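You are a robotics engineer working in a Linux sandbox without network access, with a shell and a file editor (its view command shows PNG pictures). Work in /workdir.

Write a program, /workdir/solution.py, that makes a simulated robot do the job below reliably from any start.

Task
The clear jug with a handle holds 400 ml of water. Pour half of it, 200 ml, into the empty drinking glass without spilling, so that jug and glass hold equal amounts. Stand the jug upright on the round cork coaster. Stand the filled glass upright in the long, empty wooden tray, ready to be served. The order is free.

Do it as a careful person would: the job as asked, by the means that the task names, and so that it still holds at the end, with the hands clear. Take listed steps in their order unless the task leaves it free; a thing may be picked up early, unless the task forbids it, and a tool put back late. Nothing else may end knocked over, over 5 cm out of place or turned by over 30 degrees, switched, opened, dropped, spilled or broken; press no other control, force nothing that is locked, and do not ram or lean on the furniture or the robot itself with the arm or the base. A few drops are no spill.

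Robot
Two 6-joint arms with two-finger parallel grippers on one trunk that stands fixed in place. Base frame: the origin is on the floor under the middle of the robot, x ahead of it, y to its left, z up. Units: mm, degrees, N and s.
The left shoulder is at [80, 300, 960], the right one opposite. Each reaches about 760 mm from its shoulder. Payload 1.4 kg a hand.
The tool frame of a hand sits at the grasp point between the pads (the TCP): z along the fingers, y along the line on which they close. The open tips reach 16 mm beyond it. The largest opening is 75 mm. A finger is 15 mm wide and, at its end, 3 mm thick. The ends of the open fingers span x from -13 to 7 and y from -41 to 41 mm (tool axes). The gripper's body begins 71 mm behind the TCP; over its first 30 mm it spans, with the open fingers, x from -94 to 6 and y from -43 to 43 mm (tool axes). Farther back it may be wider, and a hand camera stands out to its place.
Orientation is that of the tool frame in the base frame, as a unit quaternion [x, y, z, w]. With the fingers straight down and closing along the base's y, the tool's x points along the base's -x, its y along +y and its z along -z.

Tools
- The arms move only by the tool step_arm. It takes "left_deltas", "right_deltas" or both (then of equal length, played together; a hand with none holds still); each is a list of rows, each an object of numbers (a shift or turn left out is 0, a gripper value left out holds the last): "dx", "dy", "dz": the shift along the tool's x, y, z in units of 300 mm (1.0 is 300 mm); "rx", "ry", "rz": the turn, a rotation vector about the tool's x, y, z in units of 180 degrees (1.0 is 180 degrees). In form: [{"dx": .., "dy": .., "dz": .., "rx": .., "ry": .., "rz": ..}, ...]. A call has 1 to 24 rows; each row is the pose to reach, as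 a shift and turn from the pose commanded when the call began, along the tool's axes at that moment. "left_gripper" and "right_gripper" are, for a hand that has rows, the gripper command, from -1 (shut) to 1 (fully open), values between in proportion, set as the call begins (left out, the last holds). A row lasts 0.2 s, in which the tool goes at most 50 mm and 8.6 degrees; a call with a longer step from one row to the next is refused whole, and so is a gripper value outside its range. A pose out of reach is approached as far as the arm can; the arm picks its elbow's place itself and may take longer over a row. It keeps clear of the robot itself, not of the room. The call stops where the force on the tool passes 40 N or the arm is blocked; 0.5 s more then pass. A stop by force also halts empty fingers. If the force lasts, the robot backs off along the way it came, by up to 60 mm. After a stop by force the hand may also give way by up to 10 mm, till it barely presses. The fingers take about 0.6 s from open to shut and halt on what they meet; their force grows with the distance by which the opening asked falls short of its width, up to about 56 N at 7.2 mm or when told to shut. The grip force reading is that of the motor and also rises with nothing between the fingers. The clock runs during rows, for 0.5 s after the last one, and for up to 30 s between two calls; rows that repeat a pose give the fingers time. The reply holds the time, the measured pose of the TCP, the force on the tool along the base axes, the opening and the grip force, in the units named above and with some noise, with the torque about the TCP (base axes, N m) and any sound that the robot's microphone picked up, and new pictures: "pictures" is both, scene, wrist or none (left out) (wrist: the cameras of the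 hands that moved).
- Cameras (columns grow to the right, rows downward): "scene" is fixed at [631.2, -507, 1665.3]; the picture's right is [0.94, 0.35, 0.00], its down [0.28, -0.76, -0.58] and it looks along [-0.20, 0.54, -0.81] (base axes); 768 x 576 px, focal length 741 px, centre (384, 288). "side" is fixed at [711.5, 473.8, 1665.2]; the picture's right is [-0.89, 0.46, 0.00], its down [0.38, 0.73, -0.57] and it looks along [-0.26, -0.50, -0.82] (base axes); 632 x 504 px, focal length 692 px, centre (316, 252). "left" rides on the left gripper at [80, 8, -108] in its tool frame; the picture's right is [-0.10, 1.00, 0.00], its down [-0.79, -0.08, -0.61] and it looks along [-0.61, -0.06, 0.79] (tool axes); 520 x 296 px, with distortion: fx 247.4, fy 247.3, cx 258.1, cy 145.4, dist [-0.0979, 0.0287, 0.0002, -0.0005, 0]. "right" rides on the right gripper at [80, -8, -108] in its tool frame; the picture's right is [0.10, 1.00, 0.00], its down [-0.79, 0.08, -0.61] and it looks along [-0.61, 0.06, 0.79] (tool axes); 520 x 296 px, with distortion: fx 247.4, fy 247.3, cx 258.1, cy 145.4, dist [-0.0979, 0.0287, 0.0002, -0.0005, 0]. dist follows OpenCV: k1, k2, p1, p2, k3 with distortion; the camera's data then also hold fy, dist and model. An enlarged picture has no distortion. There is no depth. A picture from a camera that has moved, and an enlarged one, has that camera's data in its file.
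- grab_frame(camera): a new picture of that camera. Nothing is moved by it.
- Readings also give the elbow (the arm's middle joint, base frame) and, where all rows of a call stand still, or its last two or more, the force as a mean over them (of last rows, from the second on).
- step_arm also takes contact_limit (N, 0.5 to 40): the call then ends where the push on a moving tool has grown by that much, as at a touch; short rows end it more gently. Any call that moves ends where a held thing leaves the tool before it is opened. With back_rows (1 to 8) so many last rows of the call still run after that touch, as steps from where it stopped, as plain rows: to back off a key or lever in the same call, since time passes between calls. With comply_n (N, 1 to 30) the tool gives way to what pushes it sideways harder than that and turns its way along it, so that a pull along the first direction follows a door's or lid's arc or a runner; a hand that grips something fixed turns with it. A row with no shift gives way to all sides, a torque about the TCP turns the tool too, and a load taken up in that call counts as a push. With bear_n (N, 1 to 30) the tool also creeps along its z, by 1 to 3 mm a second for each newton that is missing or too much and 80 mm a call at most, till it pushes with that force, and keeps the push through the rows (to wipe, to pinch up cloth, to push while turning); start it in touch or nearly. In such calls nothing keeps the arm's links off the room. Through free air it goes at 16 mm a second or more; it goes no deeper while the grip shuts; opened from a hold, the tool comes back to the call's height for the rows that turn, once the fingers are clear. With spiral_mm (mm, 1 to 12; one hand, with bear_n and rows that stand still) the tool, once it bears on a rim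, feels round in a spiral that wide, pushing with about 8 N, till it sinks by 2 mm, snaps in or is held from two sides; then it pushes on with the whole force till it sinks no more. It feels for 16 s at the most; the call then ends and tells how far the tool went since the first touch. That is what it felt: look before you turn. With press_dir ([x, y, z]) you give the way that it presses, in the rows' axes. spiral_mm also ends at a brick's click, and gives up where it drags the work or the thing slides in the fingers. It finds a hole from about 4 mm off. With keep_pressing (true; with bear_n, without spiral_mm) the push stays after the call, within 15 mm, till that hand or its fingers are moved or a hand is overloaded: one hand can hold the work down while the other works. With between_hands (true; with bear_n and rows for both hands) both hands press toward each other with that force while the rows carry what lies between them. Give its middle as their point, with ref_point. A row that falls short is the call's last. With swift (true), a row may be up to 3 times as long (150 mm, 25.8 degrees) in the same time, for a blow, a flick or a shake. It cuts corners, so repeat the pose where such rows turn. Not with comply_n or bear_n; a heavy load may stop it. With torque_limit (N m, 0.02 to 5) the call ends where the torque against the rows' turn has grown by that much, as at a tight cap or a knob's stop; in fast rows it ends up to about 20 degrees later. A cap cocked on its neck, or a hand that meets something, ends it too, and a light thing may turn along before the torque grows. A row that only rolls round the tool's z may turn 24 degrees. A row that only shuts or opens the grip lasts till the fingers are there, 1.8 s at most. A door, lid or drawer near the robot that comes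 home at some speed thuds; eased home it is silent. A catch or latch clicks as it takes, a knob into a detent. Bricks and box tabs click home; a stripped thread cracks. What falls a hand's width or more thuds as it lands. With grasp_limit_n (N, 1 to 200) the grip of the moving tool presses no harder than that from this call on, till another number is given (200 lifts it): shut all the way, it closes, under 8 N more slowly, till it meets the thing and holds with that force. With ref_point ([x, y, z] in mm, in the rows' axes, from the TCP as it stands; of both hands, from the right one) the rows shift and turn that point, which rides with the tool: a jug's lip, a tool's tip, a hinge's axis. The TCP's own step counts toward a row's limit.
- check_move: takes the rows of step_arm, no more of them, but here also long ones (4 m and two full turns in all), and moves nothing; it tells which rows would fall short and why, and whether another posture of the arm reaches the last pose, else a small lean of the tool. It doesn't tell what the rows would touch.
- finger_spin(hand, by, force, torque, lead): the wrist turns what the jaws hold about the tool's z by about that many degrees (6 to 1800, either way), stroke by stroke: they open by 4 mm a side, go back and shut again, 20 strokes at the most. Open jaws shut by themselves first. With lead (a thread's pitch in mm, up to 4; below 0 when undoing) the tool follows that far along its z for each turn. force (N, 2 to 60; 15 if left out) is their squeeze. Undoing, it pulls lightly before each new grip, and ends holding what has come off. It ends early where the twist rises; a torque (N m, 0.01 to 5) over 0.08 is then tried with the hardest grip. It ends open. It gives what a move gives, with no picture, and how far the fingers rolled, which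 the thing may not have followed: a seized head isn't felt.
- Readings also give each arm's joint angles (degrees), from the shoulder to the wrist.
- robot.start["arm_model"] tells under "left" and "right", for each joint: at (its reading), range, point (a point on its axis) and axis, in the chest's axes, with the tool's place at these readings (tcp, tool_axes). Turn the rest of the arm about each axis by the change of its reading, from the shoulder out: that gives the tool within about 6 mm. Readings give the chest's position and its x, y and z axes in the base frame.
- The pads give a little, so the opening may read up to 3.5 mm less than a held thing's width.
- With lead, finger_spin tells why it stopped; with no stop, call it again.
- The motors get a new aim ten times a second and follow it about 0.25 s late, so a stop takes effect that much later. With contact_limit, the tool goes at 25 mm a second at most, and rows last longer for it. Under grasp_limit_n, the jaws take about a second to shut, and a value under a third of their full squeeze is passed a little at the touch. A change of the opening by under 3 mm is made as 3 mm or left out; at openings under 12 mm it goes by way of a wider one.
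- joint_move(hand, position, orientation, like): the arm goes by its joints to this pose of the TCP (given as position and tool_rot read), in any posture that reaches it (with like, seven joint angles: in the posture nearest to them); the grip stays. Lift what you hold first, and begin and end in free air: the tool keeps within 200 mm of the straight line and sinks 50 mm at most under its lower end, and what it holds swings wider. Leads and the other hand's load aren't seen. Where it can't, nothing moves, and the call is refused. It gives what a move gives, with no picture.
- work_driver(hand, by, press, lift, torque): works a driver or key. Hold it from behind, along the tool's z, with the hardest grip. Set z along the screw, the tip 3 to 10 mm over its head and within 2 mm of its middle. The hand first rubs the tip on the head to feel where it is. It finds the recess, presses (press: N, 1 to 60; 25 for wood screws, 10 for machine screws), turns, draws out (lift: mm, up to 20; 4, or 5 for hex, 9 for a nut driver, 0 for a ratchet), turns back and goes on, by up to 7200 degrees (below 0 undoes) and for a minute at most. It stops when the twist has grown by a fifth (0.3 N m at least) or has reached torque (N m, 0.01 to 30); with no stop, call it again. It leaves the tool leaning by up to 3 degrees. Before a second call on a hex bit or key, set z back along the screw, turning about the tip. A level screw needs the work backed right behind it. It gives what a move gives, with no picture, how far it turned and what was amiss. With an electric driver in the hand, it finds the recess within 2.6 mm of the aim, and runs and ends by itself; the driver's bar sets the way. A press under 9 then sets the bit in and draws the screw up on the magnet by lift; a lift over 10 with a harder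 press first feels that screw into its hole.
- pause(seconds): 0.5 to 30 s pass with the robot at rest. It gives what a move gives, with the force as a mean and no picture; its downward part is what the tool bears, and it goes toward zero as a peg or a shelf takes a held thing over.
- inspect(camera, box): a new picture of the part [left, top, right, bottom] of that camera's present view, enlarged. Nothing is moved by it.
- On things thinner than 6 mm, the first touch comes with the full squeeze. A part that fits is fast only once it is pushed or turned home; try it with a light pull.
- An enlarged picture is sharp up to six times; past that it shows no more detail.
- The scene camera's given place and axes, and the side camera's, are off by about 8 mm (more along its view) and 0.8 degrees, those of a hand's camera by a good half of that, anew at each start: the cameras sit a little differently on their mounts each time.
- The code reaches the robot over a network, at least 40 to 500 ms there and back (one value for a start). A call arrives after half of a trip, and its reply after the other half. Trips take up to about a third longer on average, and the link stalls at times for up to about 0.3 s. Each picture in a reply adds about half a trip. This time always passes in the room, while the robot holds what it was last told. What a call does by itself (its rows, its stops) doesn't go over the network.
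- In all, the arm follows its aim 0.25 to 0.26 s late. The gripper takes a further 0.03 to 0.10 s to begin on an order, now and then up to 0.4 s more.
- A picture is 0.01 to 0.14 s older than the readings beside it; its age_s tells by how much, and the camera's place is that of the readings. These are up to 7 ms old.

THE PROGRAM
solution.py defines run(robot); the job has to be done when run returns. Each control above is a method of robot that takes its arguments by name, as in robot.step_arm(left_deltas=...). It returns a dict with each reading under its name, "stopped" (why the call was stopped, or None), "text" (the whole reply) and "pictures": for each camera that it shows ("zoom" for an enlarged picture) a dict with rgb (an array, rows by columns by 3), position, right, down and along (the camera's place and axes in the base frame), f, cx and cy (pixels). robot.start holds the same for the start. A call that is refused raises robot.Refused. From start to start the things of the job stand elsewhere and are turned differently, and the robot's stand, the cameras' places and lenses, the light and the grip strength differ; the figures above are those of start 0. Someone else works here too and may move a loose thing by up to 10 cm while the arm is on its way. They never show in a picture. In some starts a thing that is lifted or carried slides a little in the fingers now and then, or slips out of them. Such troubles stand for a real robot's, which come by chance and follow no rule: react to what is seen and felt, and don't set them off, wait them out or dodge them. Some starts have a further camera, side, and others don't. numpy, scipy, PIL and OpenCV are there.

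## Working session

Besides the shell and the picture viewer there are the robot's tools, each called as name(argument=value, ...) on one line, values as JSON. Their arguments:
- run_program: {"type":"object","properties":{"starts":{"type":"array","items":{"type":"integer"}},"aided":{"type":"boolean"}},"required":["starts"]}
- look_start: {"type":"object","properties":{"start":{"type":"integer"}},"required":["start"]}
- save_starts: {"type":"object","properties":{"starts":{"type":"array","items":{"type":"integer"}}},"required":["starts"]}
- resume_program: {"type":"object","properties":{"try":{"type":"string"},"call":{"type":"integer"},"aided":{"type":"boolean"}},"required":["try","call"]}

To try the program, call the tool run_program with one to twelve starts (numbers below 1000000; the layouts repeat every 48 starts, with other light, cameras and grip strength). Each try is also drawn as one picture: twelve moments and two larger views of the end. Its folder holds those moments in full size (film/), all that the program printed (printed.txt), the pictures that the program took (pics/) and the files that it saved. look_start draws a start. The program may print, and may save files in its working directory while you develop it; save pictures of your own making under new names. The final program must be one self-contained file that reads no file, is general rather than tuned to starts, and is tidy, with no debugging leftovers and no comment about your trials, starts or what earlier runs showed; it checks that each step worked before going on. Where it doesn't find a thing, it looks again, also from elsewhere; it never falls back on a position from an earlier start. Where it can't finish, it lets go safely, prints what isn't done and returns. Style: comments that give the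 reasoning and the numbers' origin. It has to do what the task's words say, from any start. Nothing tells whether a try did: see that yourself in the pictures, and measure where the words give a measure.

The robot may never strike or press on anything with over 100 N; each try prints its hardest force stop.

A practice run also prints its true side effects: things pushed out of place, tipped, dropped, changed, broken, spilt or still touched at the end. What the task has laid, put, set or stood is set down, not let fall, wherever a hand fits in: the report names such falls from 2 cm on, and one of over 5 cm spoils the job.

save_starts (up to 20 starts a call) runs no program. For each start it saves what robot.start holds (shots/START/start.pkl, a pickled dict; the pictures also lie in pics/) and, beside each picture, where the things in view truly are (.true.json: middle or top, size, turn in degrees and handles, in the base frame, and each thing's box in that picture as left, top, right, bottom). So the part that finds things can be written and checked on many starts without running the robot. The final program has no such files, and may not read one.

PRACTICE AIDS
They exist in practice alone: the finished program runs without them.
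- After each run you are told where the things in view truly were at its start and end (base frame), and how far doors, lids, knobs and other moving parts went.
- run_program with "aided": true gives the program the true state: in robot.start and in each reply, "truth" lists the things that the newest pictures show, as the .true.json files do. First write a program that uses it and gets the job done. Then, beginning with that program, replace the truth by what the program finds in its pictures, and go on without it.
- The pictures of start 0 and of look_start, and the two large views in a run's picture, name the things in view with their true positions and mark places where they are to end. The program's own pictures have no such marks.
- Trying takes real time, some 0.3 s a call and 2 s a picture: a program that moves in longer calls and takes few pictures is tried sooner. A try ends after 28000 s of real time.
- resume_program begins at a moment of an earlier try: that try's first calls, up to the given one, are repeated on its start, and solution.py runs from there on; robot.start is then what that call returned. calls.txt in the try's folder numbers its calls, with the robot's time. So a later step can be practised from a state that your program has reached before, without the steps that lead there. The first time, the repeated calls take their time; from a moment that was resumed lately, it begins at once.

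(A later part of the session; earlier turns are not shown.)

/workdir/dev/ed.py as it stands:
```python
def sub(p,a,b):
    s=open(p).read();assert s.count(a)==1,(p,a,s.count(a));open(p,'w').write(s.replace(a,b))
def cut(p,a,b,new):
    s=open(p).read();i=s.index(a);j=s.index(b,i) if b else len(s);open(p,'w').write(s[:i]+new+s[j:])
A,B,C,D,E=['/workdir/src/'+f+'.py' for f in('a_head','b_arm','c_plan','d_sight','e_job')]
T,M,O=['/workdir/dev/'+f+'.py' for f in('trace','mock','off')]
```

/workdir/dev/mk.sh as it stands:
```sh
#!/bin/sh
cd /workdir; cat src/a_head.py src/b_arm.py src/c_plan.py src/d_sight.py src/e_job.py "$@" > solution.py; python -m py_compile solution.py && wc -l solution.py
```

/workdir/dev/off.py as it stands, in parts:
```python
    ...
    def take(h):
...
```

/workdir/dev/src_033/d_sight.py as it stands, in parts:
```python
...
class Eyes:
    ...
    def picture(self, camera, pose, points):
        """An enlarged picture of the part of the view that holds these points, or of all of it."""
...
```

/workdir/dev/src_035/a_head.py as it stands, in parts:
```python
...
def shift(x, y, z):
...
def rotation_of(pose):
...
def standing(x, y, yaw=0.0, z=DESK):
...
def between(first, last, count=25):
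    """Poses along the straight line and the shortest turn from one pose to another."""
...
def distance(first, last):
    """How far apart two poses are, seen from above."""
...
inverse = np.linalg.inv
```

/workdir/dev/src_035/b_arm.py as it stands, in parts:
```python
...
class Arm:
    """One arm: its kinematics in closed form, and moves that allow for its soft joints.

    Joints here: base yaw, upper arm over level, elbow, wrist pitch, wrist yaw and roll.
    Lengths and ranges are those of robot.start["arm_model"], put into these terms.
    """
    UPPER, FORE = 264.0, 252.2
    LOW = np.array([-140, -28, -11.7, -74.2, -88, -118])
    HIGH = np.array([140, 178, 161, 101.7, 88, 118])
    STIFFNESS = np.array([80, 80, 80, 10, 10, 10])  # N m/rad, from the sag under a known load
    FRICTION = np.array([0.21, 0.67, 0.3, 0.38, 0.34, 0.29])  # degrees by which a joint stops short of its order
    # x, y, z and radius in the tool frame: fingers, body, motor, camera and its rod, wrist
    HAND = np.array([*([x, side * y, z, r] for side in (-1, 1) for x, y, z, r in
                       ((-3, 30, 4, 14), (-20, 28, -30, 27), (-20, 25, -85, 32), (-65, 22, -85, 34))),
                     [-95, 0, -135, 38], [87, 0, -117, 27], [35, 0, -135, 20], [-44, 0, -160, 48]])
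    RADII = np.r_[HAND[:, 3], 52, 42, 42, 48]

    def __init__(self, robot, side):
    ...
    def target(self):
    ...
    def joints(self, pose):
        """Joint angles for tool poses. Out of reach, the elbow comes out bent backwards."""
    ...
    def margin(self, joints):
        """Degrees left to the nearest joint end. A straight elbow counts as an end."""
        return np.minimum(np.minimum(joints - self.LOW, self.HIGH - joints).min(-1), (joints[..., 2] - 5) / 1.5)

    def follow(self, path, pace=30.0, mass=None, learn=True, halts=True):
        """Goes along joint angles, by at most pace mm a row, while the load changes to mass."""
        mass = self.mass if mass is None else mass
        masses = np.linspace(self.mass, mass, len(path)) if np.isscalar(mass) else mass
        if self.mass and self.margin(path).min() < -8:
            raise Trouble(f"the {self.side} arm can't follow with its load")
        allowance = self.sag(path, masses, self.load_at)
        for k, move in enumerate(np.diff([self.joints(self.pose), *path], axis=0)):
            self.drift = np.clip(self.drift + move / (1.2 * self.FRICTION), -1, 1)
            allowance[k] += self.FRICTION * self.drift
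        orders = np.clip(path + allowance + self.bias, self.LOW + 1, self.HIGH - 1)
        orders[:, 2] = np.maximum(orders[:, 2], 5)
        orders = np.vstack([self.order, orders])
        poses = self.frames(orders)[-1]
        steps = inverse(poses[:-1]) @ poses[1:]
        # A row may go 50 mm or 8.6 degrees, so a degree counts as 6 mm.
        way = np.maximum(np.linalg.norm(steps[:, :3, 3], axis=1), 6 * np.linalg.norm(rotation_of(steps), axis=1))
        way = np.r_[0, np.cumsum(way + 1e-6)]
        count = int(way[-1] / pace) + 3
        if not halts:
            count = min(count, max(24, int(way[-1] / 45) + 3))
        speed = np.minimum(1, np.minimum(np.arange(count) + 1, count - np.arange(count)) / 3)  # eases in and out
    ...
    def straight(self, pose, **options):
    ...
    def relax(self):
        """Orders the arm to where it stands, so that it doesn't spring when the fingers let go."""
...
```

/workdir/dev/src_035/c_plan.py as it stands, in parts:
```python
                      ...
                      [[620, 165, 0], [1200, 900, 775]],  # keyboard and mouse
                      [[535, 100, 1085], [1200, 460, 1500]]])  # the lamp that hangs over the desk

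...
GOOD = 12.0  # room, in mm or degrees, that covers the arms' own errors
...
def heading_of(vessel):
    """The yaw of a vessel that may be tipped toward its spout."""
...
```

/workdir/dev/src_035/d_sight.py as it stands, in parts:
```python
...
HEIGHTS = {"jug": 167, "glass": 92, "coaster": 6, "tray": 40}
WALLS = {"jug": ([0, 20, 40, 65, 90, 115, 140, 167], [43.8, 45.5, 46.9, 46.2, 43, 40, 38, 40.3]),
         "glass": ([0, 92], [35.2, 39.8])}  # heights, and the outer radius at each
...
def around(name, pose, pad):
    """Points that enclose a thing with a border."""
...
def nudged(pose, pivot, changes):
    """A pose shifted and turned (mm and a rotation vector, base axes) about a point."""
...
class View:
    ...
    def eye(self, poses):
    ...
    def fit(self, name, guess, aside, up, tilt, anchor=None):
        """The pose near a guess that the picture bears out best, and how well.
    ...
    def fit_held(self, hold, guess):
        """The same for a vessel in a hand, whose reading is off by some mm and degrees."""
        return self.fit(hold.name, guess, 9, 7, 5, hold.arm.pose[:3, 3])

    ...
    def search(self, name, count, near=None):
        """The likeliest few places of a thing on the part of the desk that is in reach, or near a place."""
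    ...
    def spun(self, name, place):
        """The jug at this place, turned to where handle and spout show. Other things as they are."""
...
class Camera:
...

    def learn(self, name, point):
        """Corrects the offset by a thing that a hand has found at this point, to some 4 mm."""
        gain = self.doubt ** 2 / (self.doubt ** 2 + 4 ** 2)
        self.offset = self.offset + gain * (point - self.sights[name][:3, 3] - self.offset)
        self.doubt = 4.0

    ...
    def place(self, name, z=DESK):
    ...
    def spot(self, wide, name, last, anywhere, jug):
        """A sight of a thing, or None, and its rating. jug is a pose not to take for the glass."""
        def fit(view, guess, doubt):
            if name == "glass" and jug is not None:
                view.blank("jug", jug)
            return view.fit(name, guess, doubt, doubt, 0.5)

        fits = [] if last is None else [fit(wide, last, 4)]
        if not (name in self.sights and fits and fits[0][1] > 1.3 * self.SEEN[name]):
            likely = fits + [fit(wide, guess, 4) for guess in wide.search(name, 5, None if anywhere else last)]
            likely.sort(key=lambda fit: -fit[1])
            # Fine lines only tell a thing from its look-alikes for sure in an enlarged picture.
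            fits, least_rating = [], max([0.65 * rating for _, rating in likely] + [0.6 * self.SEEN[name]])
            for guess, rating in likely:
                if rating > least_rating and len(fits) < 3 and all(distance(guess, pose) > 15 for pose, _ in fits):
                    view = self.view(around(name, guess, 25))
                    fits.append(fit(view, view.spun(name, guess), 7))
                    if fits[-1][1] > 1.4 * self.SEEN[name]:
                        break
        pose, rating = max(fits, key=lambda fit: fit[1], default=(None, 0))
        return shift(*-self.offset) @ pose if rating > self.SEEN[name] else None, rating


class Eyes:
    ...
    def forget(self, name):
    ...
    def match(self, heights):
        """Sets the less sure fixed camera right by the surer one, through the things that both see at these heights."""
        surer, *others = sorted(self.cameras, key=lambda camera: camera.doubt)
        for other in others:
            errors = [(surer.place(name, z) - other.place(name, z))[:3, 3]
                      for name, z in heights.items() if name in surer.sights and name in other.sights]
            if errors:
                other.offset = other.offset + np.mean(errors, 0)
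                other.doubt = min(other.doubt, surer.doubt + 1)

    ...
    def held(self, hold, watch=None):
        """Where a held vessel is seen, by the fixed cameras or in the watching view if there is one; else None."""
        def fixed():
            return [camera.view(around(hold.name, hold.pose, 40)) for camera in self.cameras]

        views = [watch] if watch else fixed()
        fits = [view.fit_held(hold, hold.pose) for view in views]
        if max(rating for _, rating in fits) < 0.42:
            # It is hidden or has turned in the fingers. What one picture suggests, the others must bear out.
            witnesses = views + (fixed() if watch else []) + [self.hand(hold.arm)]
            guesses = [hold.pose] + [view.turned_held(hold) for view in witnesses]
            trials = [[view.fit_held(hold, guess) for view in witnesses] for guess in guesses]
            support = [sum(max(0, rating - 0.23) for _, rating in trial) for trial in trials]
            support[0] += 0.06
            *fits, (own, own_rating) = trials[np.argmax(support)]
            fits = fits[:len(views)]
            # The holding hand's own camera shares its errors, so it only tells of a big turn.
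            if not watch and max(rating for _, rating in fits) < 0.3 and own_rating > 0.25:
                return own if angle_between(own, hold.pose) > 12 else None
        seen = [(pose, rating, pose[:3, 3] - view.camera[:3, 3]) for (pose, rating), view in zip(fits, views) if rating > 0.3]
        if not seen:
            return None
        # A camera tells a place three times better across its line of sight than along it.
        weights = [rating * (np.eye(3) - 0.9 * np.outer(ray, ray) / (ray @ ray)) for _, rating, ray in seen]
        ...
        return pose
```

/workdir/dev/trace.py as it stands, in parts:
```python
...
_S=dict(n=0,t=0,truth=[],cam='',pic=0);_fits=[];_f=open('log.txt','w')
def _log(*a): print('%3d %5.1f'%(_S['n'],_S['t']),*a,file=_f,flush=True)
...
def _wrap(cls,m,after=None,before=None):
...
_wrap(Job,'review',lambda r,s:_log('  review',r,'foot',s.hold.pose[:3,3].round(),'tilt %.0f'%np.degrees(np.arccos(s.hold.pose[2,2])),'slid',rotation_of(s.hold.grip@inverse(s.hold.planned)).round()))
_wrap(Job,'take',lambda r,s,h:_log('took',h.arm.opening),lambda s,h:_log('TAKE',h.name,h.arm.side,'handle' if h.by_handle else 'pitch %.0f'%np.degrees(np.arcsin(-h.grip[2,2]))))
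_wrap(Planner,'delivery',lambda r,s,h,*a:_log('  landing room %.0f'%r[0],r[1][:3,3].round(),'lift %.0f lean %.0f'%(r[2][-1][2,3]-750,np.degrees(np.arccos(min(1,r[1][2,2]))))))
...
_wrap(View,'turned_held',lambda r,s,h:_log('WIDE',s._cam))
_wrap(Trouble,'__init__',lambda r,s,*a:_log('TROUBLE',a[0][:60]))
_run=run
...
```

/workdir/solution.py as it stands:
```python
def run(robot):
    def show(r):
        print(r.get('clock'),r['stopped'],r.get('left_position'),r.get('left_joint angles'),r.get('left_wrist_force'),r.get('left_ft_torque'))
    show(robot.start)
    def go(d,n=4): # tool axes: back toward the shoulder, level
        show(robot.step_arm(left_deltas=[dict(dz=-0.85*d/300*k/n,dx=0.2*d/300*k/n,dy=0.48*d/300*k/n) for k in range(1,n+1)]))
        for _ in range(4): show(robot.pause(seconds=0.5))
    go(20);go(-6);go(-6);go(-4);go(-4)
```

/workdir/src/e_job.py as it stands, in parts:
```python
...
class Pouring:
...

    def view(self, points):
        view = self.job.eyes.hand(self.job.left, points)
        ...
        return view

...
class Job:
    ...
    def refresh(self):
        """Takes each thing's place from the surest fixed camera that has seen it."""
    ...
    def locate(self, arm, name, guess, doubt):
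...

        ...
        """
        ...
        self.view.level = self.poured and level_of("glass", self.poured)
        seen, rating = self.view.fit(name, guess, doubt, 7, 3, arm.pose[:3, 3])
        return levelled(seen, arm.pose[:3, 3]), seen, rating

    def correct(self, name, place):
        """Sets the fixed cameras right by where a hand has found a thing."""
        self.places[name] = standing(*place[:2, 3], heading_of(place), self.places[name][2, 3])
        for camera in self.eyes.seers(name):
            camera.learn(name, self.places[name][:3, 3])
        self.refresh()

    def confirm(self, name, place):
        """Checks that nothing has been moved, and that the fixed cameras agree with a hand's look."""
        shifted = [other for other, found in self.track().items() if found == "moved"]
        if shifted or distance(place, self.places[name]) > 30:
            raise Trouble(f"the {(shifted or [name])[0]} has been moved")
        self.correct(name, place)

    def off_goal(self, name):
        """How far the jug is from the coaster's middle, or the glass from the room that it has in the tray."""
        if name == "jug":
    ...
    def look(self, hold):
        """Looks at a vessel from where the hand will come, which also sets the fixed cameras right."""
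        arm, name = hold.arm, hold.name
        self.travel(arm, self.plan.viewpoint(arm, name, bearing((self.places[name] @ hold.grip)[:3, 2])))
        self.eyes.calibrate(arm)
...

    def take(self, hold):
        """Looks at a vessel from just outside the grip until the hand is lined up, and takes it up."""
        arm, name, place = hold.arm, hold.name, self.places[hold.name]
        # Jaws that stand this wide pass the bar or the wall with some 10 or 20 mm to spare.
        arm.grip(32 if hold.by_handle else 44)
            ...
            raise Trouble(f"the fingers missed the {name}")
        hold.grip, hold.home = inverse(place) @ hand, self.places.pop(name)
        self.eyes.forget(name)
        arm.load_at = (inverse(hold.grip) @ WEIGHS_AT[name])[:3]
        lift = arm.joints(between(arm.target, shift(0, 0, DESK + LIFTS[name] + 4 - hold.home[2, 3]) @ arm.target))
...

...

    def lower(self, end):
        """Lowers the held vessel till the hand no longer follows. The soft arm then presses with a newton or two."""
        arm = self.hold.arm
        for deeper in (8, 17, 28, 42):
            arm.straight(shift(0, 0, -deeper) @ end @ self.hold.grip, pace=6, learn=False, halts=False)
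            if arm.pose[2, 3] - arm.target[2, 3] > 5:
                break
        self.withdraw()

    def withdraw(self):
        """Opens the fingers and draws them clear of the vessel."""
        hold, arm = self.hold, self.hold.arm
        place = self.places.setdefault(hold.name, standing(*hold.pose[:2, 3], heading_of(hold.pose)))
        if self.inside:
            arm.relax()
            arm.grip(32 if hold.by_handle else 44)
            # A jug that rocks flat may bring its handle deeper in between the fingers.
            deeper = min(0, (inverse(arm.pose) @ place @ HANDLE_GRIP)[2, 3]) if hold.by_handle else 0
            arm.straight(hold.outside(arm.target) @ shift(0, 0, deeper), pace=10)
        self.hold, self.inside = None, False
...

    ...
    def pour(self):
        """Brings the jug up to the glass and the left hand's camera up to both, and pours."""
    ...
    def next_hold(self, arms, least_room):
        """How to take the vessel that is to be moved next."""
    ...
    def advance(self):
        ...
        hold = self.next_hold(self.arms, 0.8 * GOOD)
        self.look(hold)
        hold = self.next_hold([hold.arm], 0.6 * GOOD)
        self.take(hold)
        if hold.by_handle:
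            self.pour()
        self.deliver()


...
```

View /workdir/view/p.png

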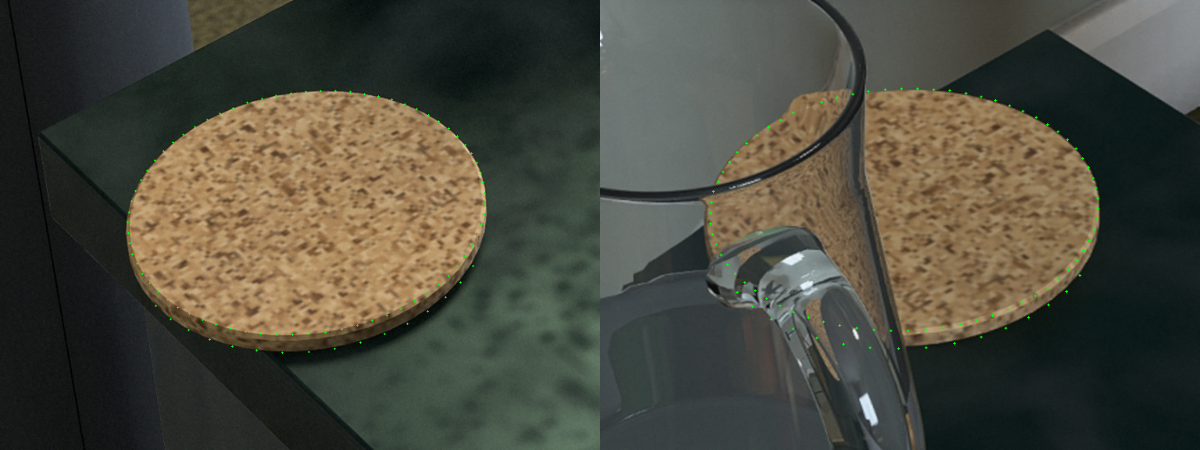

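```bash
cd /workdir; cat > dev/lg.sh <<'EOF'
#!/bin/sh
# compact view of a run's log: lg.sh run from to
awk -v a=$2 -v b=$3 '$1>=a && $1<=b' $1/log.txt | grep -v -E "fit [0-9]+ (scene|side) (coaster|tray)" | awk '!($3=="fit" && ($5=="scene"||$5=="side") && substr($8,2)+0<1.3) && !($3=="fit" && $7<0.2)' | sed 's/coaster/c/;s/tray/t/;s/still/s/g;s/from guess/d/;s/\[ */[/g' | tr -s ' ' | cut -d' ' -f1,2,3- | cut -c1-140
EOF
dev/lg.sh runs/036_start9 170 322
```

```text
173 148.1 fit 173 side jug 0.61 s1.6 d [-11 22 8] err [-6 28 15] tilt 6/6 yaw -2
176 148.1 track c s [320 -132] 1 t s [672 -31] 2 glass s [299 106] 2 off [5 5 -1] [-2 38 12]
176 148.1 review True foot [381. -87. 859.] tilt 6 slid [4. -1. -1.]
180 154.4 fit 180 side jug 0.58 s1.7 d [7 15 7] err [-7 34 19] tilt 2/2 yaw 1
183 154.4 track c s [320 -132] 1 t s [672 -31] 2 glass s [299 106] 2 off [5 5 -1] [-2 38 12]
183 154.4 review True foot [327. -118. 859.] tilt 2 slid [2. -2. -2.]
183 154.4 landing room 9 [320. -132. 757.] lift 43 lean 2
187 159.7 fit 187 side jug 0.56 s1.7 d [-1 1 7] err [-7 38 23] tilt 3/2 yaw 2
190 159.7 track c None [320 -132] 1 t s [672 -31] 2 glass s [299 106] 2 off [5 5 -1] [-2 38 12]
190 159.7 review True foot [316. -131. 798.] tilt 3 slid [2. -1. -3.]
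190 159.7 landing room 3 [320. -132. 758.] lift 44 lean 2
194 165.3 fit 194 side jug 0.56 s1.7 d [0 1 0] err [-7 38 22] tilt 2/2 yaw 2
197 165.3 track c s [320 -132] 2 t s [672 -31] 2 glass s [299 106] 2 off [5 5 -1] [-1 34 12]
197 165.3 review True foot [321. -131. 795.] tilt 2 slid [2. -1. -4.]
197 165.3 LOWER
198 171.2 off aim right [3. 8. 26.] aim [-6. 62. 144. -55. 55. -23.] order [-6. 63. 143. -58. 59. -21.]
198 171.2 WITHDRAW above aim 26 [323. -123. 777.]
199 172.6 relaxed [-0. -0. 1.]
202 177.7 CLEAR
211 186.1 fit 211 scene jug 0.63 s1.9 d [-2 -2 3] err [1 3 1] tilt 1/0 yaw -1
212 186.1 fit 212 side jug 0.28 s1.8 d [-2 2 1] err [-68 267 -4] tilt 1/0 yaw 180
213 186.1 fit 213 side jug 0.23 s1.8 d [-6 -2 -1] err [-73 316 -6] tilt 0/0 yaw 155
213 186.1 track c s [320 -132] 2 t s [672 -31] 2 jug moved [333 -158] 1 glass s [299 106] 2 off [5 5 -1] [-1 34 12]
213 186.1 SURVEYED off goal 29 331 fills [394.] poured 201
215 200.8 mount right [0. 1.1 1.3] 0.89
216 200.8 fit 216 right jug 0.60 s1.0 d [0 13 9] err [1 18 9] tilt 1/0 yaw 4
216 200.8 locate jug 0.60 [-1 10 8] err [0 17 8] tilt 0/0 yaw 4
220 200.8 track c s [320 -132] 2 t s [672 -31] 2 jug s [333 -158] 1 glass s [299 106] 2 off [5 5 -1] [-1 34 12]
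220 200.8 TAKE jug right pitch 45
224 210.4 fit 224 right jug 0.43 s1.3 d [6 -8 7] err [4 3 8] tilt 2/0 yaw -1
224 210.4 locate jug 0.43 [0 -6 7] err [0 4 7] tilt 0/0 yaw -1
227 213.3 fit 227 right jug 0.45 s1.3 d [11 2 -1] err [8 6 7] tilt 3/0 yaw -2
227 213.3 locate jug 0.45 [2 2 -1] err [3 6 6] tilt 0/0 yaw -2
231 213.3 track c s [319 -127] 2 t s [671 -26] 2 jug s [332 -153] 1 glass s [298 111] 2 off [5 10 -2] [-1 40 12]
235 223.3 took 7.1
235 223.3 DELIVER
238 224.4 fit 237 scene jug 0.41 s1.7 d [-2 0 -4] err [-1 4 7] tilt 1/1 yaw -4
238 224.4 fit 238 side jug 0.64 s1.7 d [-6 -6 -4] err [-2 5 7] tilt 3/1 yaw 2
241 224.4 track c s [320 -130] 2 t s [672 -29] 2 glass s [299 108] 2 off [6 8 -2] [-1 37 12]
241 224.4 review True foot [324. -163. 784.] tilt 3 slid [3. -2. -4.]
241 224.4 landing room 26 [320. -130. 756.] lift 26 lean 0
245 229.1 fit 244 scene jug 0.38 s1.7 d [3 -1 -7] err [1 6 2] tilt 2/1 yaw 0
245 229.1 fit 245 side jug 0.59 s1.7 d [-1 -9 -5] err [-1 3 5] tilt 1/1 yaw 3
249 229.1 track c None [320 -130] 2 t s [672 -29] 2 glass s [299 108] 2 off [6 8 -2] [-1 37 12]
249 229.1 review True foot [320. -136. 772.] tilt 1 slid [4. -1. -4.]
249 229.1 LOWER
250 234.0 off aim right [10. 5. 17.] aim [33. 110. 136. 18. -16. 17.] order [33. 111. 134. 12. -16. 18.]
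250 234.0 WITHDRAW above aim 17 [338. -120. 765.]
251 235.8 relaxed [0. 0. -0.]
254 240.6 CLEAR
265 248.2 fit 265 scene jug 0.54 s1.9 d [3 4 -5] err [1 6 1] tilt 1/0 yaw -0
267 248.2 fit 267 side jug 0.54 s1.8 d [-2 0 1] err [1 -13 -5] tilt 1/0 yaw 4
267 248.2 track c None [320 -130] 2 t s [672 -29] 2 jug s [344 -121] 1 glass s [299 108] 2 off [6 8 -2] [-1 37 12]
267 248.2 SURVEYED off goal 26 331 fills [394.] poured 201
269 264.4 mount right [0. 1.1 1.3] 0.89
270 264.4 fit 270 right jug 0.57 s1.0 d [6 14 9] err [4 19 9] tilt 2/0 yaw -0
270 264.4 locate jug 0.57 [2 9 6] err [2 16 6] tilt 0/0 yaw -0
272 264.4 track c s [320 -130] 2 t s [672 -29] 2 jug s [344 -121] 1 glass s [299 108] 2 off [6 8 -2] [-1 37 12]
272 264.4 TAKE jug right pitch 45
276 273.6 fit 276 right jug 0.44 s1.3 d [3 -7 8] err [3 5 8] tilt 2/0 yaw 0
276 273.6 locate jug 0.44 [-1 -5 8] err [0 7 8] tilt 0/0 yaw -0
279 276.5 fit 279 right jug 0.43 s1.3 d [6 -1 0] err [3 6 9] tilt 2/0 yaw -0
279 276.5 locate jug 0.43 [-2 1 0] err [-2 8 8] tilt 0/0 yaw -0
284 276.5 track c None [321 -125] 2 t s [672 -24] 2 jug s [345 -116] 1 glass s [300 113] 2 off [7 13 -2] [0 41 12]
288 287.2 took 7.1
288 287.2 DELIVER
291 288.4 fit 290 scene jug 0.42 s1.7 d [-3 -3 -5] err [-1 5 4] tilt 0/2 yaw -1
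291 288.4 fit 291 side jug 0.61 s1.7 d [-5 -7 -4] err [-1 6 6] tilt 3/2 yaw 2
295 288.4 track c None [320 -127] 2 t s [671 -27] 2 glass s [299 110] 2 off [6 11 -3] [-1 39 12]
295 288.4 review True foot [333. -130. 782.] tilt 3 slid [3. -0. -5.]
295 288.4 landing room 28 [320. -127. 756.] lift 26 lean 0
299 293.9 fit 298 scene jug 0.40 s1.7 d [3 3 0] err [-1 6 7] tilt 4/2 yaw -3
299 293.9 fit 299 side jug 0.56 s1.7 d [-2 19 7] err [-4 24 14] tilt 2/2 yaw 2
304 293.9 track c None [320 -127] 2 t s [671 -27] 2 glass s [299 110] 2 off [6 11 -3] [-1 39 12]
304 293.9 review True foot [322. -121. 778.] tilt 2 slid [2. -1. -4.]
304 293.9 LOWER
305 299.6 off aim right [4. 6. 14.] aim [34. 109. 134. 22. -19. 20.] order [35. 108. 132. 16. -21. 21.]
305 299.6 WITHDRAW above aim 14 [326. -121. 762.]
306 301.4 relaxed [0. 0. 0.]
309 306.5 CLEAR
320 314.1 fit 320 scene jug 0.56 s1.9 d [2 1 -3] err [-2 4 3] tilt 1/0 yaw 1
322 314.1 fit 322 side jug 0.56 s1.8 d [-1 2 0] err [0 -8 -4] tilt 1/0 yaw 3
322 314.1 track c None [320 -127] 2 t s [671 -27] 2 jug s [328 -127] 1 glass s [299 110] 2 off [6 11 -3] [-1 39 12]
322 314.1 SURVEYED off goal 9 330 fills [394.] poured 201
```

```bash
cd /workdir; python - <<'EOF'
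exec(open('dev/ed.py').read())
# elbow
sub(B,'''        """Degrees left to the nearest joint end. A straight elbow counts as an end."""
        return np.minimum(np.minimum(joints - self.LOW, self.HIGH - joints).min(-1), (joints[..., 2] - 5) / 1.5)''',
'''        """Degrees left to the nearest joint end. A nearly straight elbow counts as an end."""
        return np.minimum(np.minimum(joints - self.LOW, self.HIGH - joints).min(-1), 1.25 * (joints[..., 2] - self.BENT) + 5)''')
sub(B,'''        orders = np.clip(path + allowance + self.bias, self.LOW + 1, self.HIGH - 1)
        orders[:, 2] = np.maximum(orders[:, 2], 5)
        orders = np.vstack([self.order, orders])
''','''        orders = path + allowance + self.bias
        orders[:, 1:4] += (self.BENT - orders[:, 2:3]).clip(0) * [0.49, 1, -0.51]  # draws the wrist straight back
        orders = np.vstack([self.order, orders.clip(self.LOW + 1, self.HIGH - 1)])
''')
sub(B,'''    STIFFNESS =''','''    BENT = 22.0  # with a straighter elbow, friction reads as a force of 40 N and stops the arm
    STIFFNESS =''')
sub(C,'''                      [[535, 100, 1085], [1200, 460, 1500]]])  # the lamp that hangs over the desk''',
'''                      [[520, 195, 1085], [1200, 600, 1500]],  # the shade of the desk lamp, and its arm
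                      [[620, -200, 1150], [1200, 460, 1500]]])''')
# cameras
cut(D,"    def learn(self","    def view(self, points",'''    def mend(self, errors, gain):
        """Shifts the offset by the errors of the named things' sights. Along a line of sight they tell nothing."""
        rays = np.array([self.sights[name][:3, 3] - self.given[:3, 3] for name in errors])
        errors = np.array(list(errors.values()))
        across = errors - rays * ((errors * rays).sum(1) / (rays ** 2).sum(1))[:, None]
        self.offset = self.offset + gain * across.mean(0)

    def learn(self, name, place):
        """Corrects the offset by a thing that a hand has found at this place, to some 4 mm."""
        self.mend({name: (place - self.place(name, place[2, 3]))[:3, 3]}, self.doubt ** 2 / (self.doubt ** 2 + 4 ** 2))
        self.doubt = 4.0

''')
cut(D,"            errors = [(surer.place","                other.doubt",'''            errors = {name: (surer.place(name, z) - other.place(name, z))[:3, 3]
                      for name, z in heights.items() if name in surer.sights and name in other.sights}
            if errors:
                other.mend(errors, 1)
''')
cut(D,"        fits = [] if last is None","        pose, rating = max(fits",'''        fits = [] if last is None else [fit(wide, last, 4)]
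        sure = name in self.sights and fits[0][1] > 1.3 * self.SEEN[name]
        if not sure:
            fits += [fit(wide, guess, 4) for guess in wide.search(name, 5, None if anywhere else last)]
        if not sure and name in WALLS:
            # The fine lines of glass are only told from their look-alikes in an enlarged picture.
            likely, fits = sorted(fits, key=lambda fit: -fit[1]), []
            for guess, rating in likely:
                if (rating > max(0.65 * likely[0][1], 0.6 * self.SEEN[name]) and len(fits) < 3
                        and all(distance(guess, pose) > 15 for pose, _ in fits)):
                    view = self.view(around(name, guess, 25))
                    fits.append(fit(view, view.spun(name, guess), 7))
                    if fits[-1][1] > 1.4 * self.SEEN[name]:
                        break
''')
cut(D,"        seen = [(pose, rating, pose[:3, 3]",None,'''        seen = sorted(((*fit, view) for fit, view in zip(fits, views) if fit[1] > 0.3), key=lambda sight: -sight[1])
        if not seen:
            return None
        # A picture tells how the vessel is turned, and its place to 2 mm across the line of sight, but
        # along it only to 3 % of the distance. The arm's reading, good to 6 mm, or 9 in height, fills in.
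        pose = nudged(hold.pose, hold.arm.pose[:3, 3], np.r_[0, 0, 0, rotation_of(seen[0][0] @ inverse(hold.pose))])
        middle = [0, 0, HEIGHTS[hold.name] / 2, 1]
        weights, pull = np.diag(1 / np.square([6, 6, 9])), 0
        for sight, _, view in seen:
            ray = (sight @ middle - view.camera[:, 3])[:3]
            weight = inverse(2 ** 2 * np.eye(3) + 0.03 ** 2 * np.outer(ray, ray))
            weights, pull = weights + weight, pull + weight @ ((sight - pose) @ middle)[:3]
        return shift(*np.linalg.solve(weights, pull)) @ pose
''')
sub(D,"return self.fit(hold.name, guess, 9, 7, 5,","return self.fit(hold.name, guess, 9, 9, 5,")
# job
sub(E,"self.view.fit(name, guess, doubt, 7, 3, arm.pose[:3, 3])","self.view.fit(name, guess, doubt, 11, 3, arm.pose[:3, 3])")
cut(E,"    def correct(","    def confirm(",'''    def correct(self, name, place):
        """Sets the fixed cameras right by where a hand has found a thing."""
        before, seers = self.places[name], self.eyes.seers(name)
        known = seers and seers[0].doubt < 6
        self.places[name] = standing(*place[:2, 3], heading_of(place), before[2, 3])
        for camera in seers:
            camera.learn(name, self.places[name])
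        self.refresh()
        # What only a hand has seen goes along, once the change is due to the arms' errors and not the cameras'.
        for other in self.places:
            if known and not self.eyes.seers(other):
                self.places[other] = shift(*(self.places[name] - before)[:3, 3]) @ self.places[other]

''')
sub(E,'''        """Looks at a vessel from where the hand will come, which also sets the fixed cameras right."""''',
'''        """Looks at a vessel from where the hand will come, and gives its place as this arm reckons it."""''')
sub(E,'''                self.correct(name, place)
        self.confirm(name, place)
''','''                self.correct(name, place)
        self.confirm(name, place)
        return place
''')
sub(E,'''    def take(self, hold):''','''    def take(self, hold, place):''')
sub(E,"arm, name, place = hold.arm, hold.name, self.places[hold.name]\n","arm, name = hold.arm, hold.name\n")
sub(E,'''        self.look(hold)
        hold = self.next_hold([hold.arm], 0.6 * GOOD)
        self.take(hold)
''','''        place = self.look(hold)
        again = self.next_hold([hold.arm], 0.6 * GOOD)
        if again.name != hold.name:
            return
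        self.take(again, between(place, self.places[hold.name], 3)[1])
''')
sub(E,"        if hold.by_handle:\n            self.pour()","        if again.by_handle:\n            self.pour()")
sub(E,'''        hold.grip, hold.home = inverse(place) @ hand, self.places.pop(name)
        self.eyes.forget(name)
''','''        arm.relax()
        hold.home = self.places.pop(name)
        hold.grip = hold.planned = inverse(standing(*hold.home[:2, 3], heading_of(place), hold.home[2, 3])) @ arm.pose
        self.eyes.forget(name)
''')
cut(E,"    def lower(","    def withdraw(",'''    def lower(self, end):
        """Lowers the held vessel till the hand no longer follows, and eases the arm of its load there.

        The steps are small, as the soft wrist shoves the foot aside by as much as it is ordered too low.
        """
        arm, lags = self.hold.arm, []
        for height in range(12, -50, -5):
            arm.straight(shift(0, 0, height) @ end @ self.hold.grip, pace=6, learn=False, halts=False)
            lags.append(arm.pose[2, 3] - arm.target[2, 3])
            if lags[-1] > min(lags) + 4:
                break
        touch = arm.joints(shift(0, 0, lags[-1] - 3) @ arm.target)
        arm.follow(np.array([touch] * 9), pace=6, mass=0.0, learn=False, halts=False)
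        self.withdraw()

''')
sub(T,"_wrap(Job,'take',lambda r,s,h:_log('took',h.arm.opening),lambda s,h:","_wrap(Job,'take',lambda r,s,h,p:_log('took',h.arm.opening),lambda s,h,p:")
sub(T,"_wrap(Trouble,","_wrap(Arm,'straight',lambda r,s,p:_S.get('low') and _log('    lag',(s.pose-s.target)[:3,3].round(1)))\n_wrap(Job,'lower',None,lambda *a:_S.update(low=1));_wrap(Job,'withdraw',None,lambda *a:_S.update(low=0))\n_wrap(Arm,'grip',None,lambda s,w:w==0 and _log('  closing at',(s.pose-s.target)[:3,3].round()))\n_wrap(Trouble,")
EOF
dev/mk.sh dev/trace.py; cd dev; (python off.py | sed 's/.*serve/serve/' | tr '\n' '|' | sed 's/pk50,-50 //g;s/lift62 //g') & cd /workdir; python dev/mock.py 10; python dev/mock.py 9 noside; wait
```

```text
1659 solution.py
   mock: released jug height -1 t 79 call 56 tilt 1
   mock: released jug height 0 t 217 call 190 tilt 1
   mock: released glass height -2 t 295 call 248 tilt 0
Done: the glass holds 205 ml.
end: calls 256 t 308 cpu 48 water 203 spill 0 jug off 12 glass [17. -5.] /tmp/mock7653
   mock: released jug height 0 t 145 call 137 tilt 1
   mock: released glass height -2 t 222 call 184 tilt 0
Done: the glass holds 203 ml.
end: calls 191 t 238 cpu 27 water 201 spill 0 jug off 6 glass [-2. -4.] /tmp/mock7664
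serve l p35 r18 sw20 [-12   0] routes [8, 9, 19] t5|serve l p42 r22 sw0 [0 0] routes [8, 19, 25] t4|serve l p35 r15 sw0 [12  0] routes [8, 9, 18] t5|serve r p26 r9 sw20 [60  0] routes [8, 12, 15] t5|serve l p30 r12 sw30 [36  0] routes [8, 8, 12] t3|serve l p42 r21 sw0 [-24   0] routes [8, 13, 19] t6|serve r p35 r15 sw-20 [0 0] routes [8, 16, 18] t4|serve l p42 r19 sw0 [12  0] routes [7, 8, 15] t3|serve l p42 r20 sw0 [12  0] routes [8, 16, 17] t4|serve r p30 r17 sw-70 [0 0] pk75,-125 routes [8, 15, 15] t2|serve l p20 r11 sw59 [-12 -12] routes [8, 10, 11] t3|serve r p26 r11 sw-59 [72  0] routes [8, 15, 18] t4|serve l p35 r16 sw0 [-24   0] routes [8, 15, 18] t5|serve l p35 r14 sw20 [-36   0] routes [2, 8, 11] t3|serve r p26 r14 sw0 [0 0] routes [8, 15, 18] t4|serve l p42 r21 sw0 [12  0] routes [8, 17, 19] t3|serve l p35 r16 sw0 [0 0] routes [8, 13, 18] t4|serve l p42 r21 sw0 [-24   0] routes [8, 10, 15] t3|serve r p35 r19 sw0 [0 0] routes [8, 18, 20] t5|serve l p35 r16 sw50 [36  0] routes [8, 16, 22] t2|serve l p42 r22 sw30 [0 0] routes [8, 16, 16] t4|serve l p35 r16 sw-10 [0 0] routes [8, 14, 28] t3|serve l p42 r16 sw20 [48  0] routes [3, 8, 13] t3|serve l p42 r19 sw0 [0 0] routes [8, 17, 17] t5|serve l p42 r19 sw-10 [-12   0] routes [8, 14, 18] t5|serve r p26 r9 sw-59 [ 0 12] routes [8, 10, 10] t4|serve r p26 r12 sw0 [0 0] routes [8, 12, 15] t5|serve l p42 r22 sw0 [0 0] routes [8, 19, 21] t5|serve l p23 r10 sw-40 [-72   0] routes [7, 8, 18] t5|serve l p35 r21 sw30 [0 0] routes [8, 15, 19] t6|serve r p50 r22 sw0 [0 0] routes [8, 23, 27] t3|serve r p35 r17 sw10 [0 0] routes [8, 18, 18] t6|serve l p42 r22 sw10 [0 0] routes [8, 23, 28] t3|serve l p35 r16 sw0 [0 0] routes [8, 13, 28] t3|serve l p42 r21 sw0 [-24   0] routes [8, 9, 17] t4|serve l p42 r22 sw0 [0 0] routes [8, 17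, 18] t4|
```

```bash
cd /workdir; ls; ls runs | tail -20; wc -l src/*.py solution.py
```

```text
__pycache__
dev
pics
runs
shots
solution.py
src
start0
view
031_start4
031_start6
032_start3
032_start4
032_start7
033_start0
033_start2
033_start4
033_start7
033_start8
033_start9
034_start2
036_start10
036_start12
036_start2
036_start9
037_start10
038_start10
039_start10
040_start10
    89 src/a_head.py
   161 src/b_arm.py
   340 src/c_plan.py
   495 src/d_sight.py
   500 src/e_job.py
  1659 solution.py
  3244 total
```

```bash
cd /workdir; cat src/a_head.py src/b_arm.py
```

```text
import cv2
import numpy as np
from scipy.spatial.transform import Rotation

DESK = 750.0  # height of the desk top


class Trouble(Exception):
    """A step cannot be finished."""


# ---------------------------------------------------------------- poses
# Poses are 4 x 4 matrices, in mm and degrees. All helpers take whole arrays of them.

def shift(x, y, z):
    pose = np.zeros(np.broadcast(x, y, z).shape + (4, 4)) + np.eye(4)
    pose[..., 0, 3], pose[..., 1, 3], pose[..., 2, 3] = x, y, z
    return pose


def turn(axis, degrees):
    angle = np.radians(degrees)
    i, j = {"x": (1, 2), "y": (2, 0), "z": (0, 1)}[axis]
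    pose = np.zeros(np.shape(angle) + (4, 4)) + np.eye(4)
    pose[..., i, i] = pose[..., j, j] = np.cos(angle)
    pose[..., j, i], pose[..., i, j] = np.sin(angle), -np.sin(angle)
    return pose


def rotated(vectors):
    """Turns given as rotation vectors, in degrees."""
    pose = np.zeros(np.shape(vectors)[:-1] + (4, 4)) + np.eye(4)
    pose[..., :3, :3] = Rotation.from_rotvec(vectors, degrees=True).as_matrix()
    return pose


def rotation_of(pose):
    return Rotation.from_matrix(pose[..., :3, :3]).as_rotvec(degrees=True)


def pointing(heading, pitch):
    """Fingers along this compass heading, pitched down, closing level."""
    return turn("z", heading) @ turn("y", 90 + np.asarray(pitch))


def standing(x, y, yaw=0.0, z=DESK):
    return shift(x, y, z) @ turn("z", yaw)


def moved(pose, points):
    """Points (n, 3) carried by poses (..., 4, 4), as (..., n, 3)."""
    return np.asarray(points, float) @ np.swapaxes(pose[..., :3, :3], -1, -2) + pose[..., None, :3, 3]


def between(first, last, count=25):
    """Poses along the straight line and the shortest turn from one pose to another."""
    share = np.linspace(0, 1, count)[:, None]
    place = shift(*((1 - share) * first[:3, 3] + share * last[:3, 3]).T)
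    return place @ rotated(share * rotation_of(last @ inverse(first))) @ shift(*-first[:3, 3]) @ first


def wrapped(degrees):
    return (np.asarray(degrees) + 180) % 360 - 180


def bearing(vector):
    return np.degrees(np.arctan2(vector[..., 1], vector[..., 0]))


def distance(first, last):
    """How far apart two poses are, seen from above."""
    return np.linalg.norm((first - last)[..., :2, 3], axis=-1)


def angle_between(first, last):
    return np.linalg.norm(rotation_of(inverse(first) @ last), axis=-1)


def choices(*ranges):
    """Every combination of the ranges, as one flat array for each."""
    return [grid.ravel() for grid in np.meshgrid(*ranges, indexing="ij")]


def least(*values):
    return np.min(np.broadcast_arrays(*values), axis=0)


inverse = np.linalg.inv


# ---------------------------------------------------------------- the arms

SHUT = 2.0  # empty fingers read less than this; the thinnest wall, 2.5 mm and curved, reads over 4


class Arm:
    """One arm: its kinematics in closed form, and moves that allow for its soft joints.

    Joints here: base yaw, upper arm over level, elbow, wrist pitch, wrist yaw and roll.
    Lengths and ranges are those of robot.start["arm_model"], put into these terms.
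    """
    UPPER, FORE = 264.0, 252.2
    LOW = np.array([-140, -28, -11.7, -74.2, -88, -118])
    HIGH = np.array([140, 178, 161, 101.7, 88, 118])
    BENT = 22.0  # with a straighter elbow, friction reads as a force of 40 N and stops the arm
    STIFFNESS = np.array([80, 80, 80, 10, 10, 10])  # N m/rad, from the sag under a known load
    FRICTION = np.array([0.21, 0.67, 0.3, 0.38, 0.34, 0.29])  # degrees by which a joint stops short of its order
    # x, y, z and radius in the tool frame: fingers, body, motor, camera and its rod, wrist
    HAND = np.array([*([x, side * y, z, r] for side in (-1, 1) for x, y, z, r in
                       ((-3, 30, 4, 14), (-20, 28, -30, 27), (-20, 25, -85, 32), (-65, 22, -85, 34))),
                     [-95, 0, -135, 38], [87, 0, -117, 27], [35, 0, -135, 20], [-44, 0, -160, 48]])
    RADII = np.r_[HAND[:, 3], 52, 42, 42, 48]

    def __init__(self, robot, side):
        self.robot, self.side = robot, side
        self.sign = 1 if side == "left" else -1
        self.base = np.array([60, 300 * self.sign, 960])
        self.reading = robot.start
        self.mass, self.load_at = 0.0, np.zeros(3)  # kg, and where that weighs in the tool frame
        self.aim = self.order = self.joints(self.pose)  # wanted, and told to the motors
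        self.drift = np.zeros(6)  # which way each joint went last, from -1 to 1
        self.bias = np.zeros(6)  # learnt: what the joints fall short by beyond sag and friction

    @property
    def pose(self):
        pose = shift(*self.reading[self.side + "_position"])
        pose[:3, :3] = Rotation.from_quat(self.reading[self.side + "_tool_rot"]).as_matrix()
        return pose

    @property
    def target(self):
        return self.frames(self.aim)[-1]

    @property
    def opening(self):
        return self.reading[self.side + "_opening"]

    def frames(self, joints):
        """The frames of the six joints, then that of the tool."""
        q = np.moveaxis(joints, -1, 0)
        links = (shift(*self.base) @ turn("z", q[0]), shift(20, 0, 0) @ turn("y", -q[1]),
                 shift(self.UPPER, 0, 0) @ turn("y", q[2]), shift(self.FORE, 0, 0) @ turn("y", q[3]),
                 shift(74, 0, 0) @ turn("z", q[4]), turn("y", 90) @ turn("z", q[5]), shift(44.3, 0, 166.5))
        frames = [links[0]]
        for link in links[1:]:
            frames.append(frames[-1] @ link)
        return frames

    def joints(self, pose):
        """Joint angles for tool poses. Out of reach, the elbow comes out bent backwards."""
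        wrist = moved(pose, [[-44.3, 0, -166.5]])[..., 0, :] - self.base
        yaw = bearing(wrist)
        local = turn("z", -yaw) @ pose
        pitch = np.arctan2(-local[..., 2, 2], local[..., 0, 2])
        sideways = np.degrees(np.arcsin(np.clip(local[..., 1, 2], -1, 1)))
        rest = turn("y", -90) @ turn("z", -sideways) @ turn("y", -np.degrees(pitch)) @ local
        out = np.hypot(wrist[..., 0], wrist[..., 1]) - 20 - 74 * np.cos(pitch)
        up = wrist[..., 2] + 74 * np.sin(pitch)
        cosine = (out ** 2 + up ** 2 - self.UPPER ** 2 - self.FORE ** 2) / (2 * self.UPPER * self.FORE)
        elbow = np.arccos(np.clip(cosine, -1, 1)) - np.maximum(cosine - 1, 0) * 3
        upper = np.arctan2(up, out) + np.arctan2(self.FORE * np.sin(elbow), self.UPPER + self.FORE * np.cos(elbow))
        return np.stack([yaw, *np.degrees([upper, elbow, pitch - elbow + upper]), sideways, bearing(rest[..., 0])], -1)

    def sag(self, joints, mass, load_at):
        """What to add to the joints so that a load bends them back to where they should be."""
        frames = self.frames(joints)
        load = (frames[-1][..., :3, :3] @ load_at[..., None])[..., 0] + frames[-1][..., :3, 3]
        levers = [sign * np.cross(frame[..., :3, axis], load - frame[..., :3, 3])[..., 2]
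                  for frame, axis, sign in zip(frames, (2, 1, 1, 1, 2, 2), (1, -1, 1, 1, 1, 1))]
        return np.degrees(9.81e-3 * np.asarray(mass)[..., None] * np.stack(levers, -1) / self.STIFFNESS)

    def balls(self, joints):
        """Centres of the balls that stand for the hand and forearm; their radii are RADII."""
        frames = self.frames(joints)
        forearm = moved(frames[2], [[x, 0, 0] for x in (0, 85, 170, self.FORE)])
        return np.concatenate([moved(frames[-1], self.HAND[:, :3]), forearm], -2)

    def margin(self, joints):
        """Degrees left to the nearest joint end. A nearly straight elbow counts as an end."""
        return np.minimum(np.minimum(joints - self.LOW, self.HIGH - joints).min(-1), 1.25 * (joints[..., 2] - self.BENT) + 5)

    def follow(self, path, pace=30.0, mass=None, learn=True, halts=True):
        """Goes along joint angles, by at most pace mm a row, while the load changes to mass."""
        mass = self.mass if mass is None else mass
        masses = np.linspace(self.mass, mass, len(path)) if np.isscalar(mass) else mass
        if self.mass and self.margin(path).min() < -8:
            raise Trouble(f"the {self.side} arm can't follow with its load")
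        allowance = self.sag(path, masses, self.load_at)
        for k, move in enumerate(np.diff([self.joints(self.pose), *path], axis=0)):
            self.drift = np.clip(self.drift + move / (1.2 * self.FRICTION), -1, 1)
            allowance[k] += self.FRICTION * self.drift
        orders = path + allowance + self.bias
        orders[:, 1:4] += (self.BENT - orders[:, 2:3]).clip(0) * [0.49, 1, -0.51]  # draws the wrist straight back
        orders = np.vstack([self.order, orders.clip(self.LOW + 1, self.HIGH - 1)])
        poses = self.frames(orders)[-1]
        steps = inverse(poses[:-1]) @ poses[1:]
        # A row may go 50 mm or 8.6 degrees, so a degree counts as 6 mm.
        way = np.maximum(np.linalg.norm(steps[:, :3, 3], axis=1), 6 * np.linalg.norm(rotation_of(steps), axis=1))
        way = np.r_[0, np.cumsum(way + 1e-6)]
        count = int(way[-1] / pace) + 3
        if not halts:
            count = min(count, max(24, int(way[-1] / 45) + 3))
        speed = np.minimum(1, np.minimum(np.arange(count) + 1, count - np.arange(count)) / 3)  # eases in and out
        marks = np.cumsum(speed) / speed.sum() * way[-1]
        orders = np.stack([np.interp(marks, way, column) for column in orders.T], -1)
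        for part in np.array_split(orders, -(-count // 24)):
            steps = inverse(self.frames(self.order)[-1]) @ self.frames(part)[-1]
            rows = np.c_[steps[:, :3, 3] / 300, rotation_of(steps) / 180]
            self.step([dict(zip(("dx", "dy", "dz", "rx", "ry", "rz"), row)) for row in rows.tolist()])
            self.order = part[-1]
        self.aim, self.mass = path[-1], masses[-1]
        if learn:
            self.bias = np.clip(self.order - allowance[-1] - self.joints(self.pose), -6, 6)

    def step(self, rows, **options):
        self.reading = self.robot.step_arm(**{self.side + "_deltas": rows}, **options)
        reason = self.reading["stopped"] or "out of reach" in self.reading["text"] and "it can't get there"
        if reason:
            self.regain()
            raise Trouble(f"the {self.side} arm stopped: {reason}")

    def regain(self):
        """A stop drops the motors' order for one that isn't told. This gives them a known one again."""
        self.wait(0.5)
        self.mass *= self.opening > SHUT
        self.aim, self.bias, self.drift = self.joints(self.pose), np.zeros(6), np.zeros(6)
        self.order = self.aim + self.sag(self.aim, self.mass, self.load_at)
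        pose = self.frames(self.order)[-1]
        self.reading = self.robot.joint_move(
            hand=self.side, position=pose[:3, 3].tolist(), like=self.reading[self.side + "_joint angles"],
            orientation=Rotation.from_matrix(pose[:3, :3]).as_quat().tolist())

    def straight(self, pose, **options):
        self.follow(self.joints(between(self.target, pose)), **options)

    def settle(self):
        """Takes out what the last move fell short by."""
        self.follow(self.aim[None])

    def wait(self, seconds):
        self.reading = self.robot.pause(seconds=seconds)

    def relax(self):
        """Orders the arm to where it stands, so that it doesn't spring when the fingers let go."""
        self.mass, self.bias, self.drift = 0.0, np.zeros(6), np.zeros(6)
        self.follow(self.joints(self.pose)[None], pace=10, learn=False)

    def grip(self, opening):
        self.step([{}], **{self.side + "_gripper": opening / 37.5 - 1})
```

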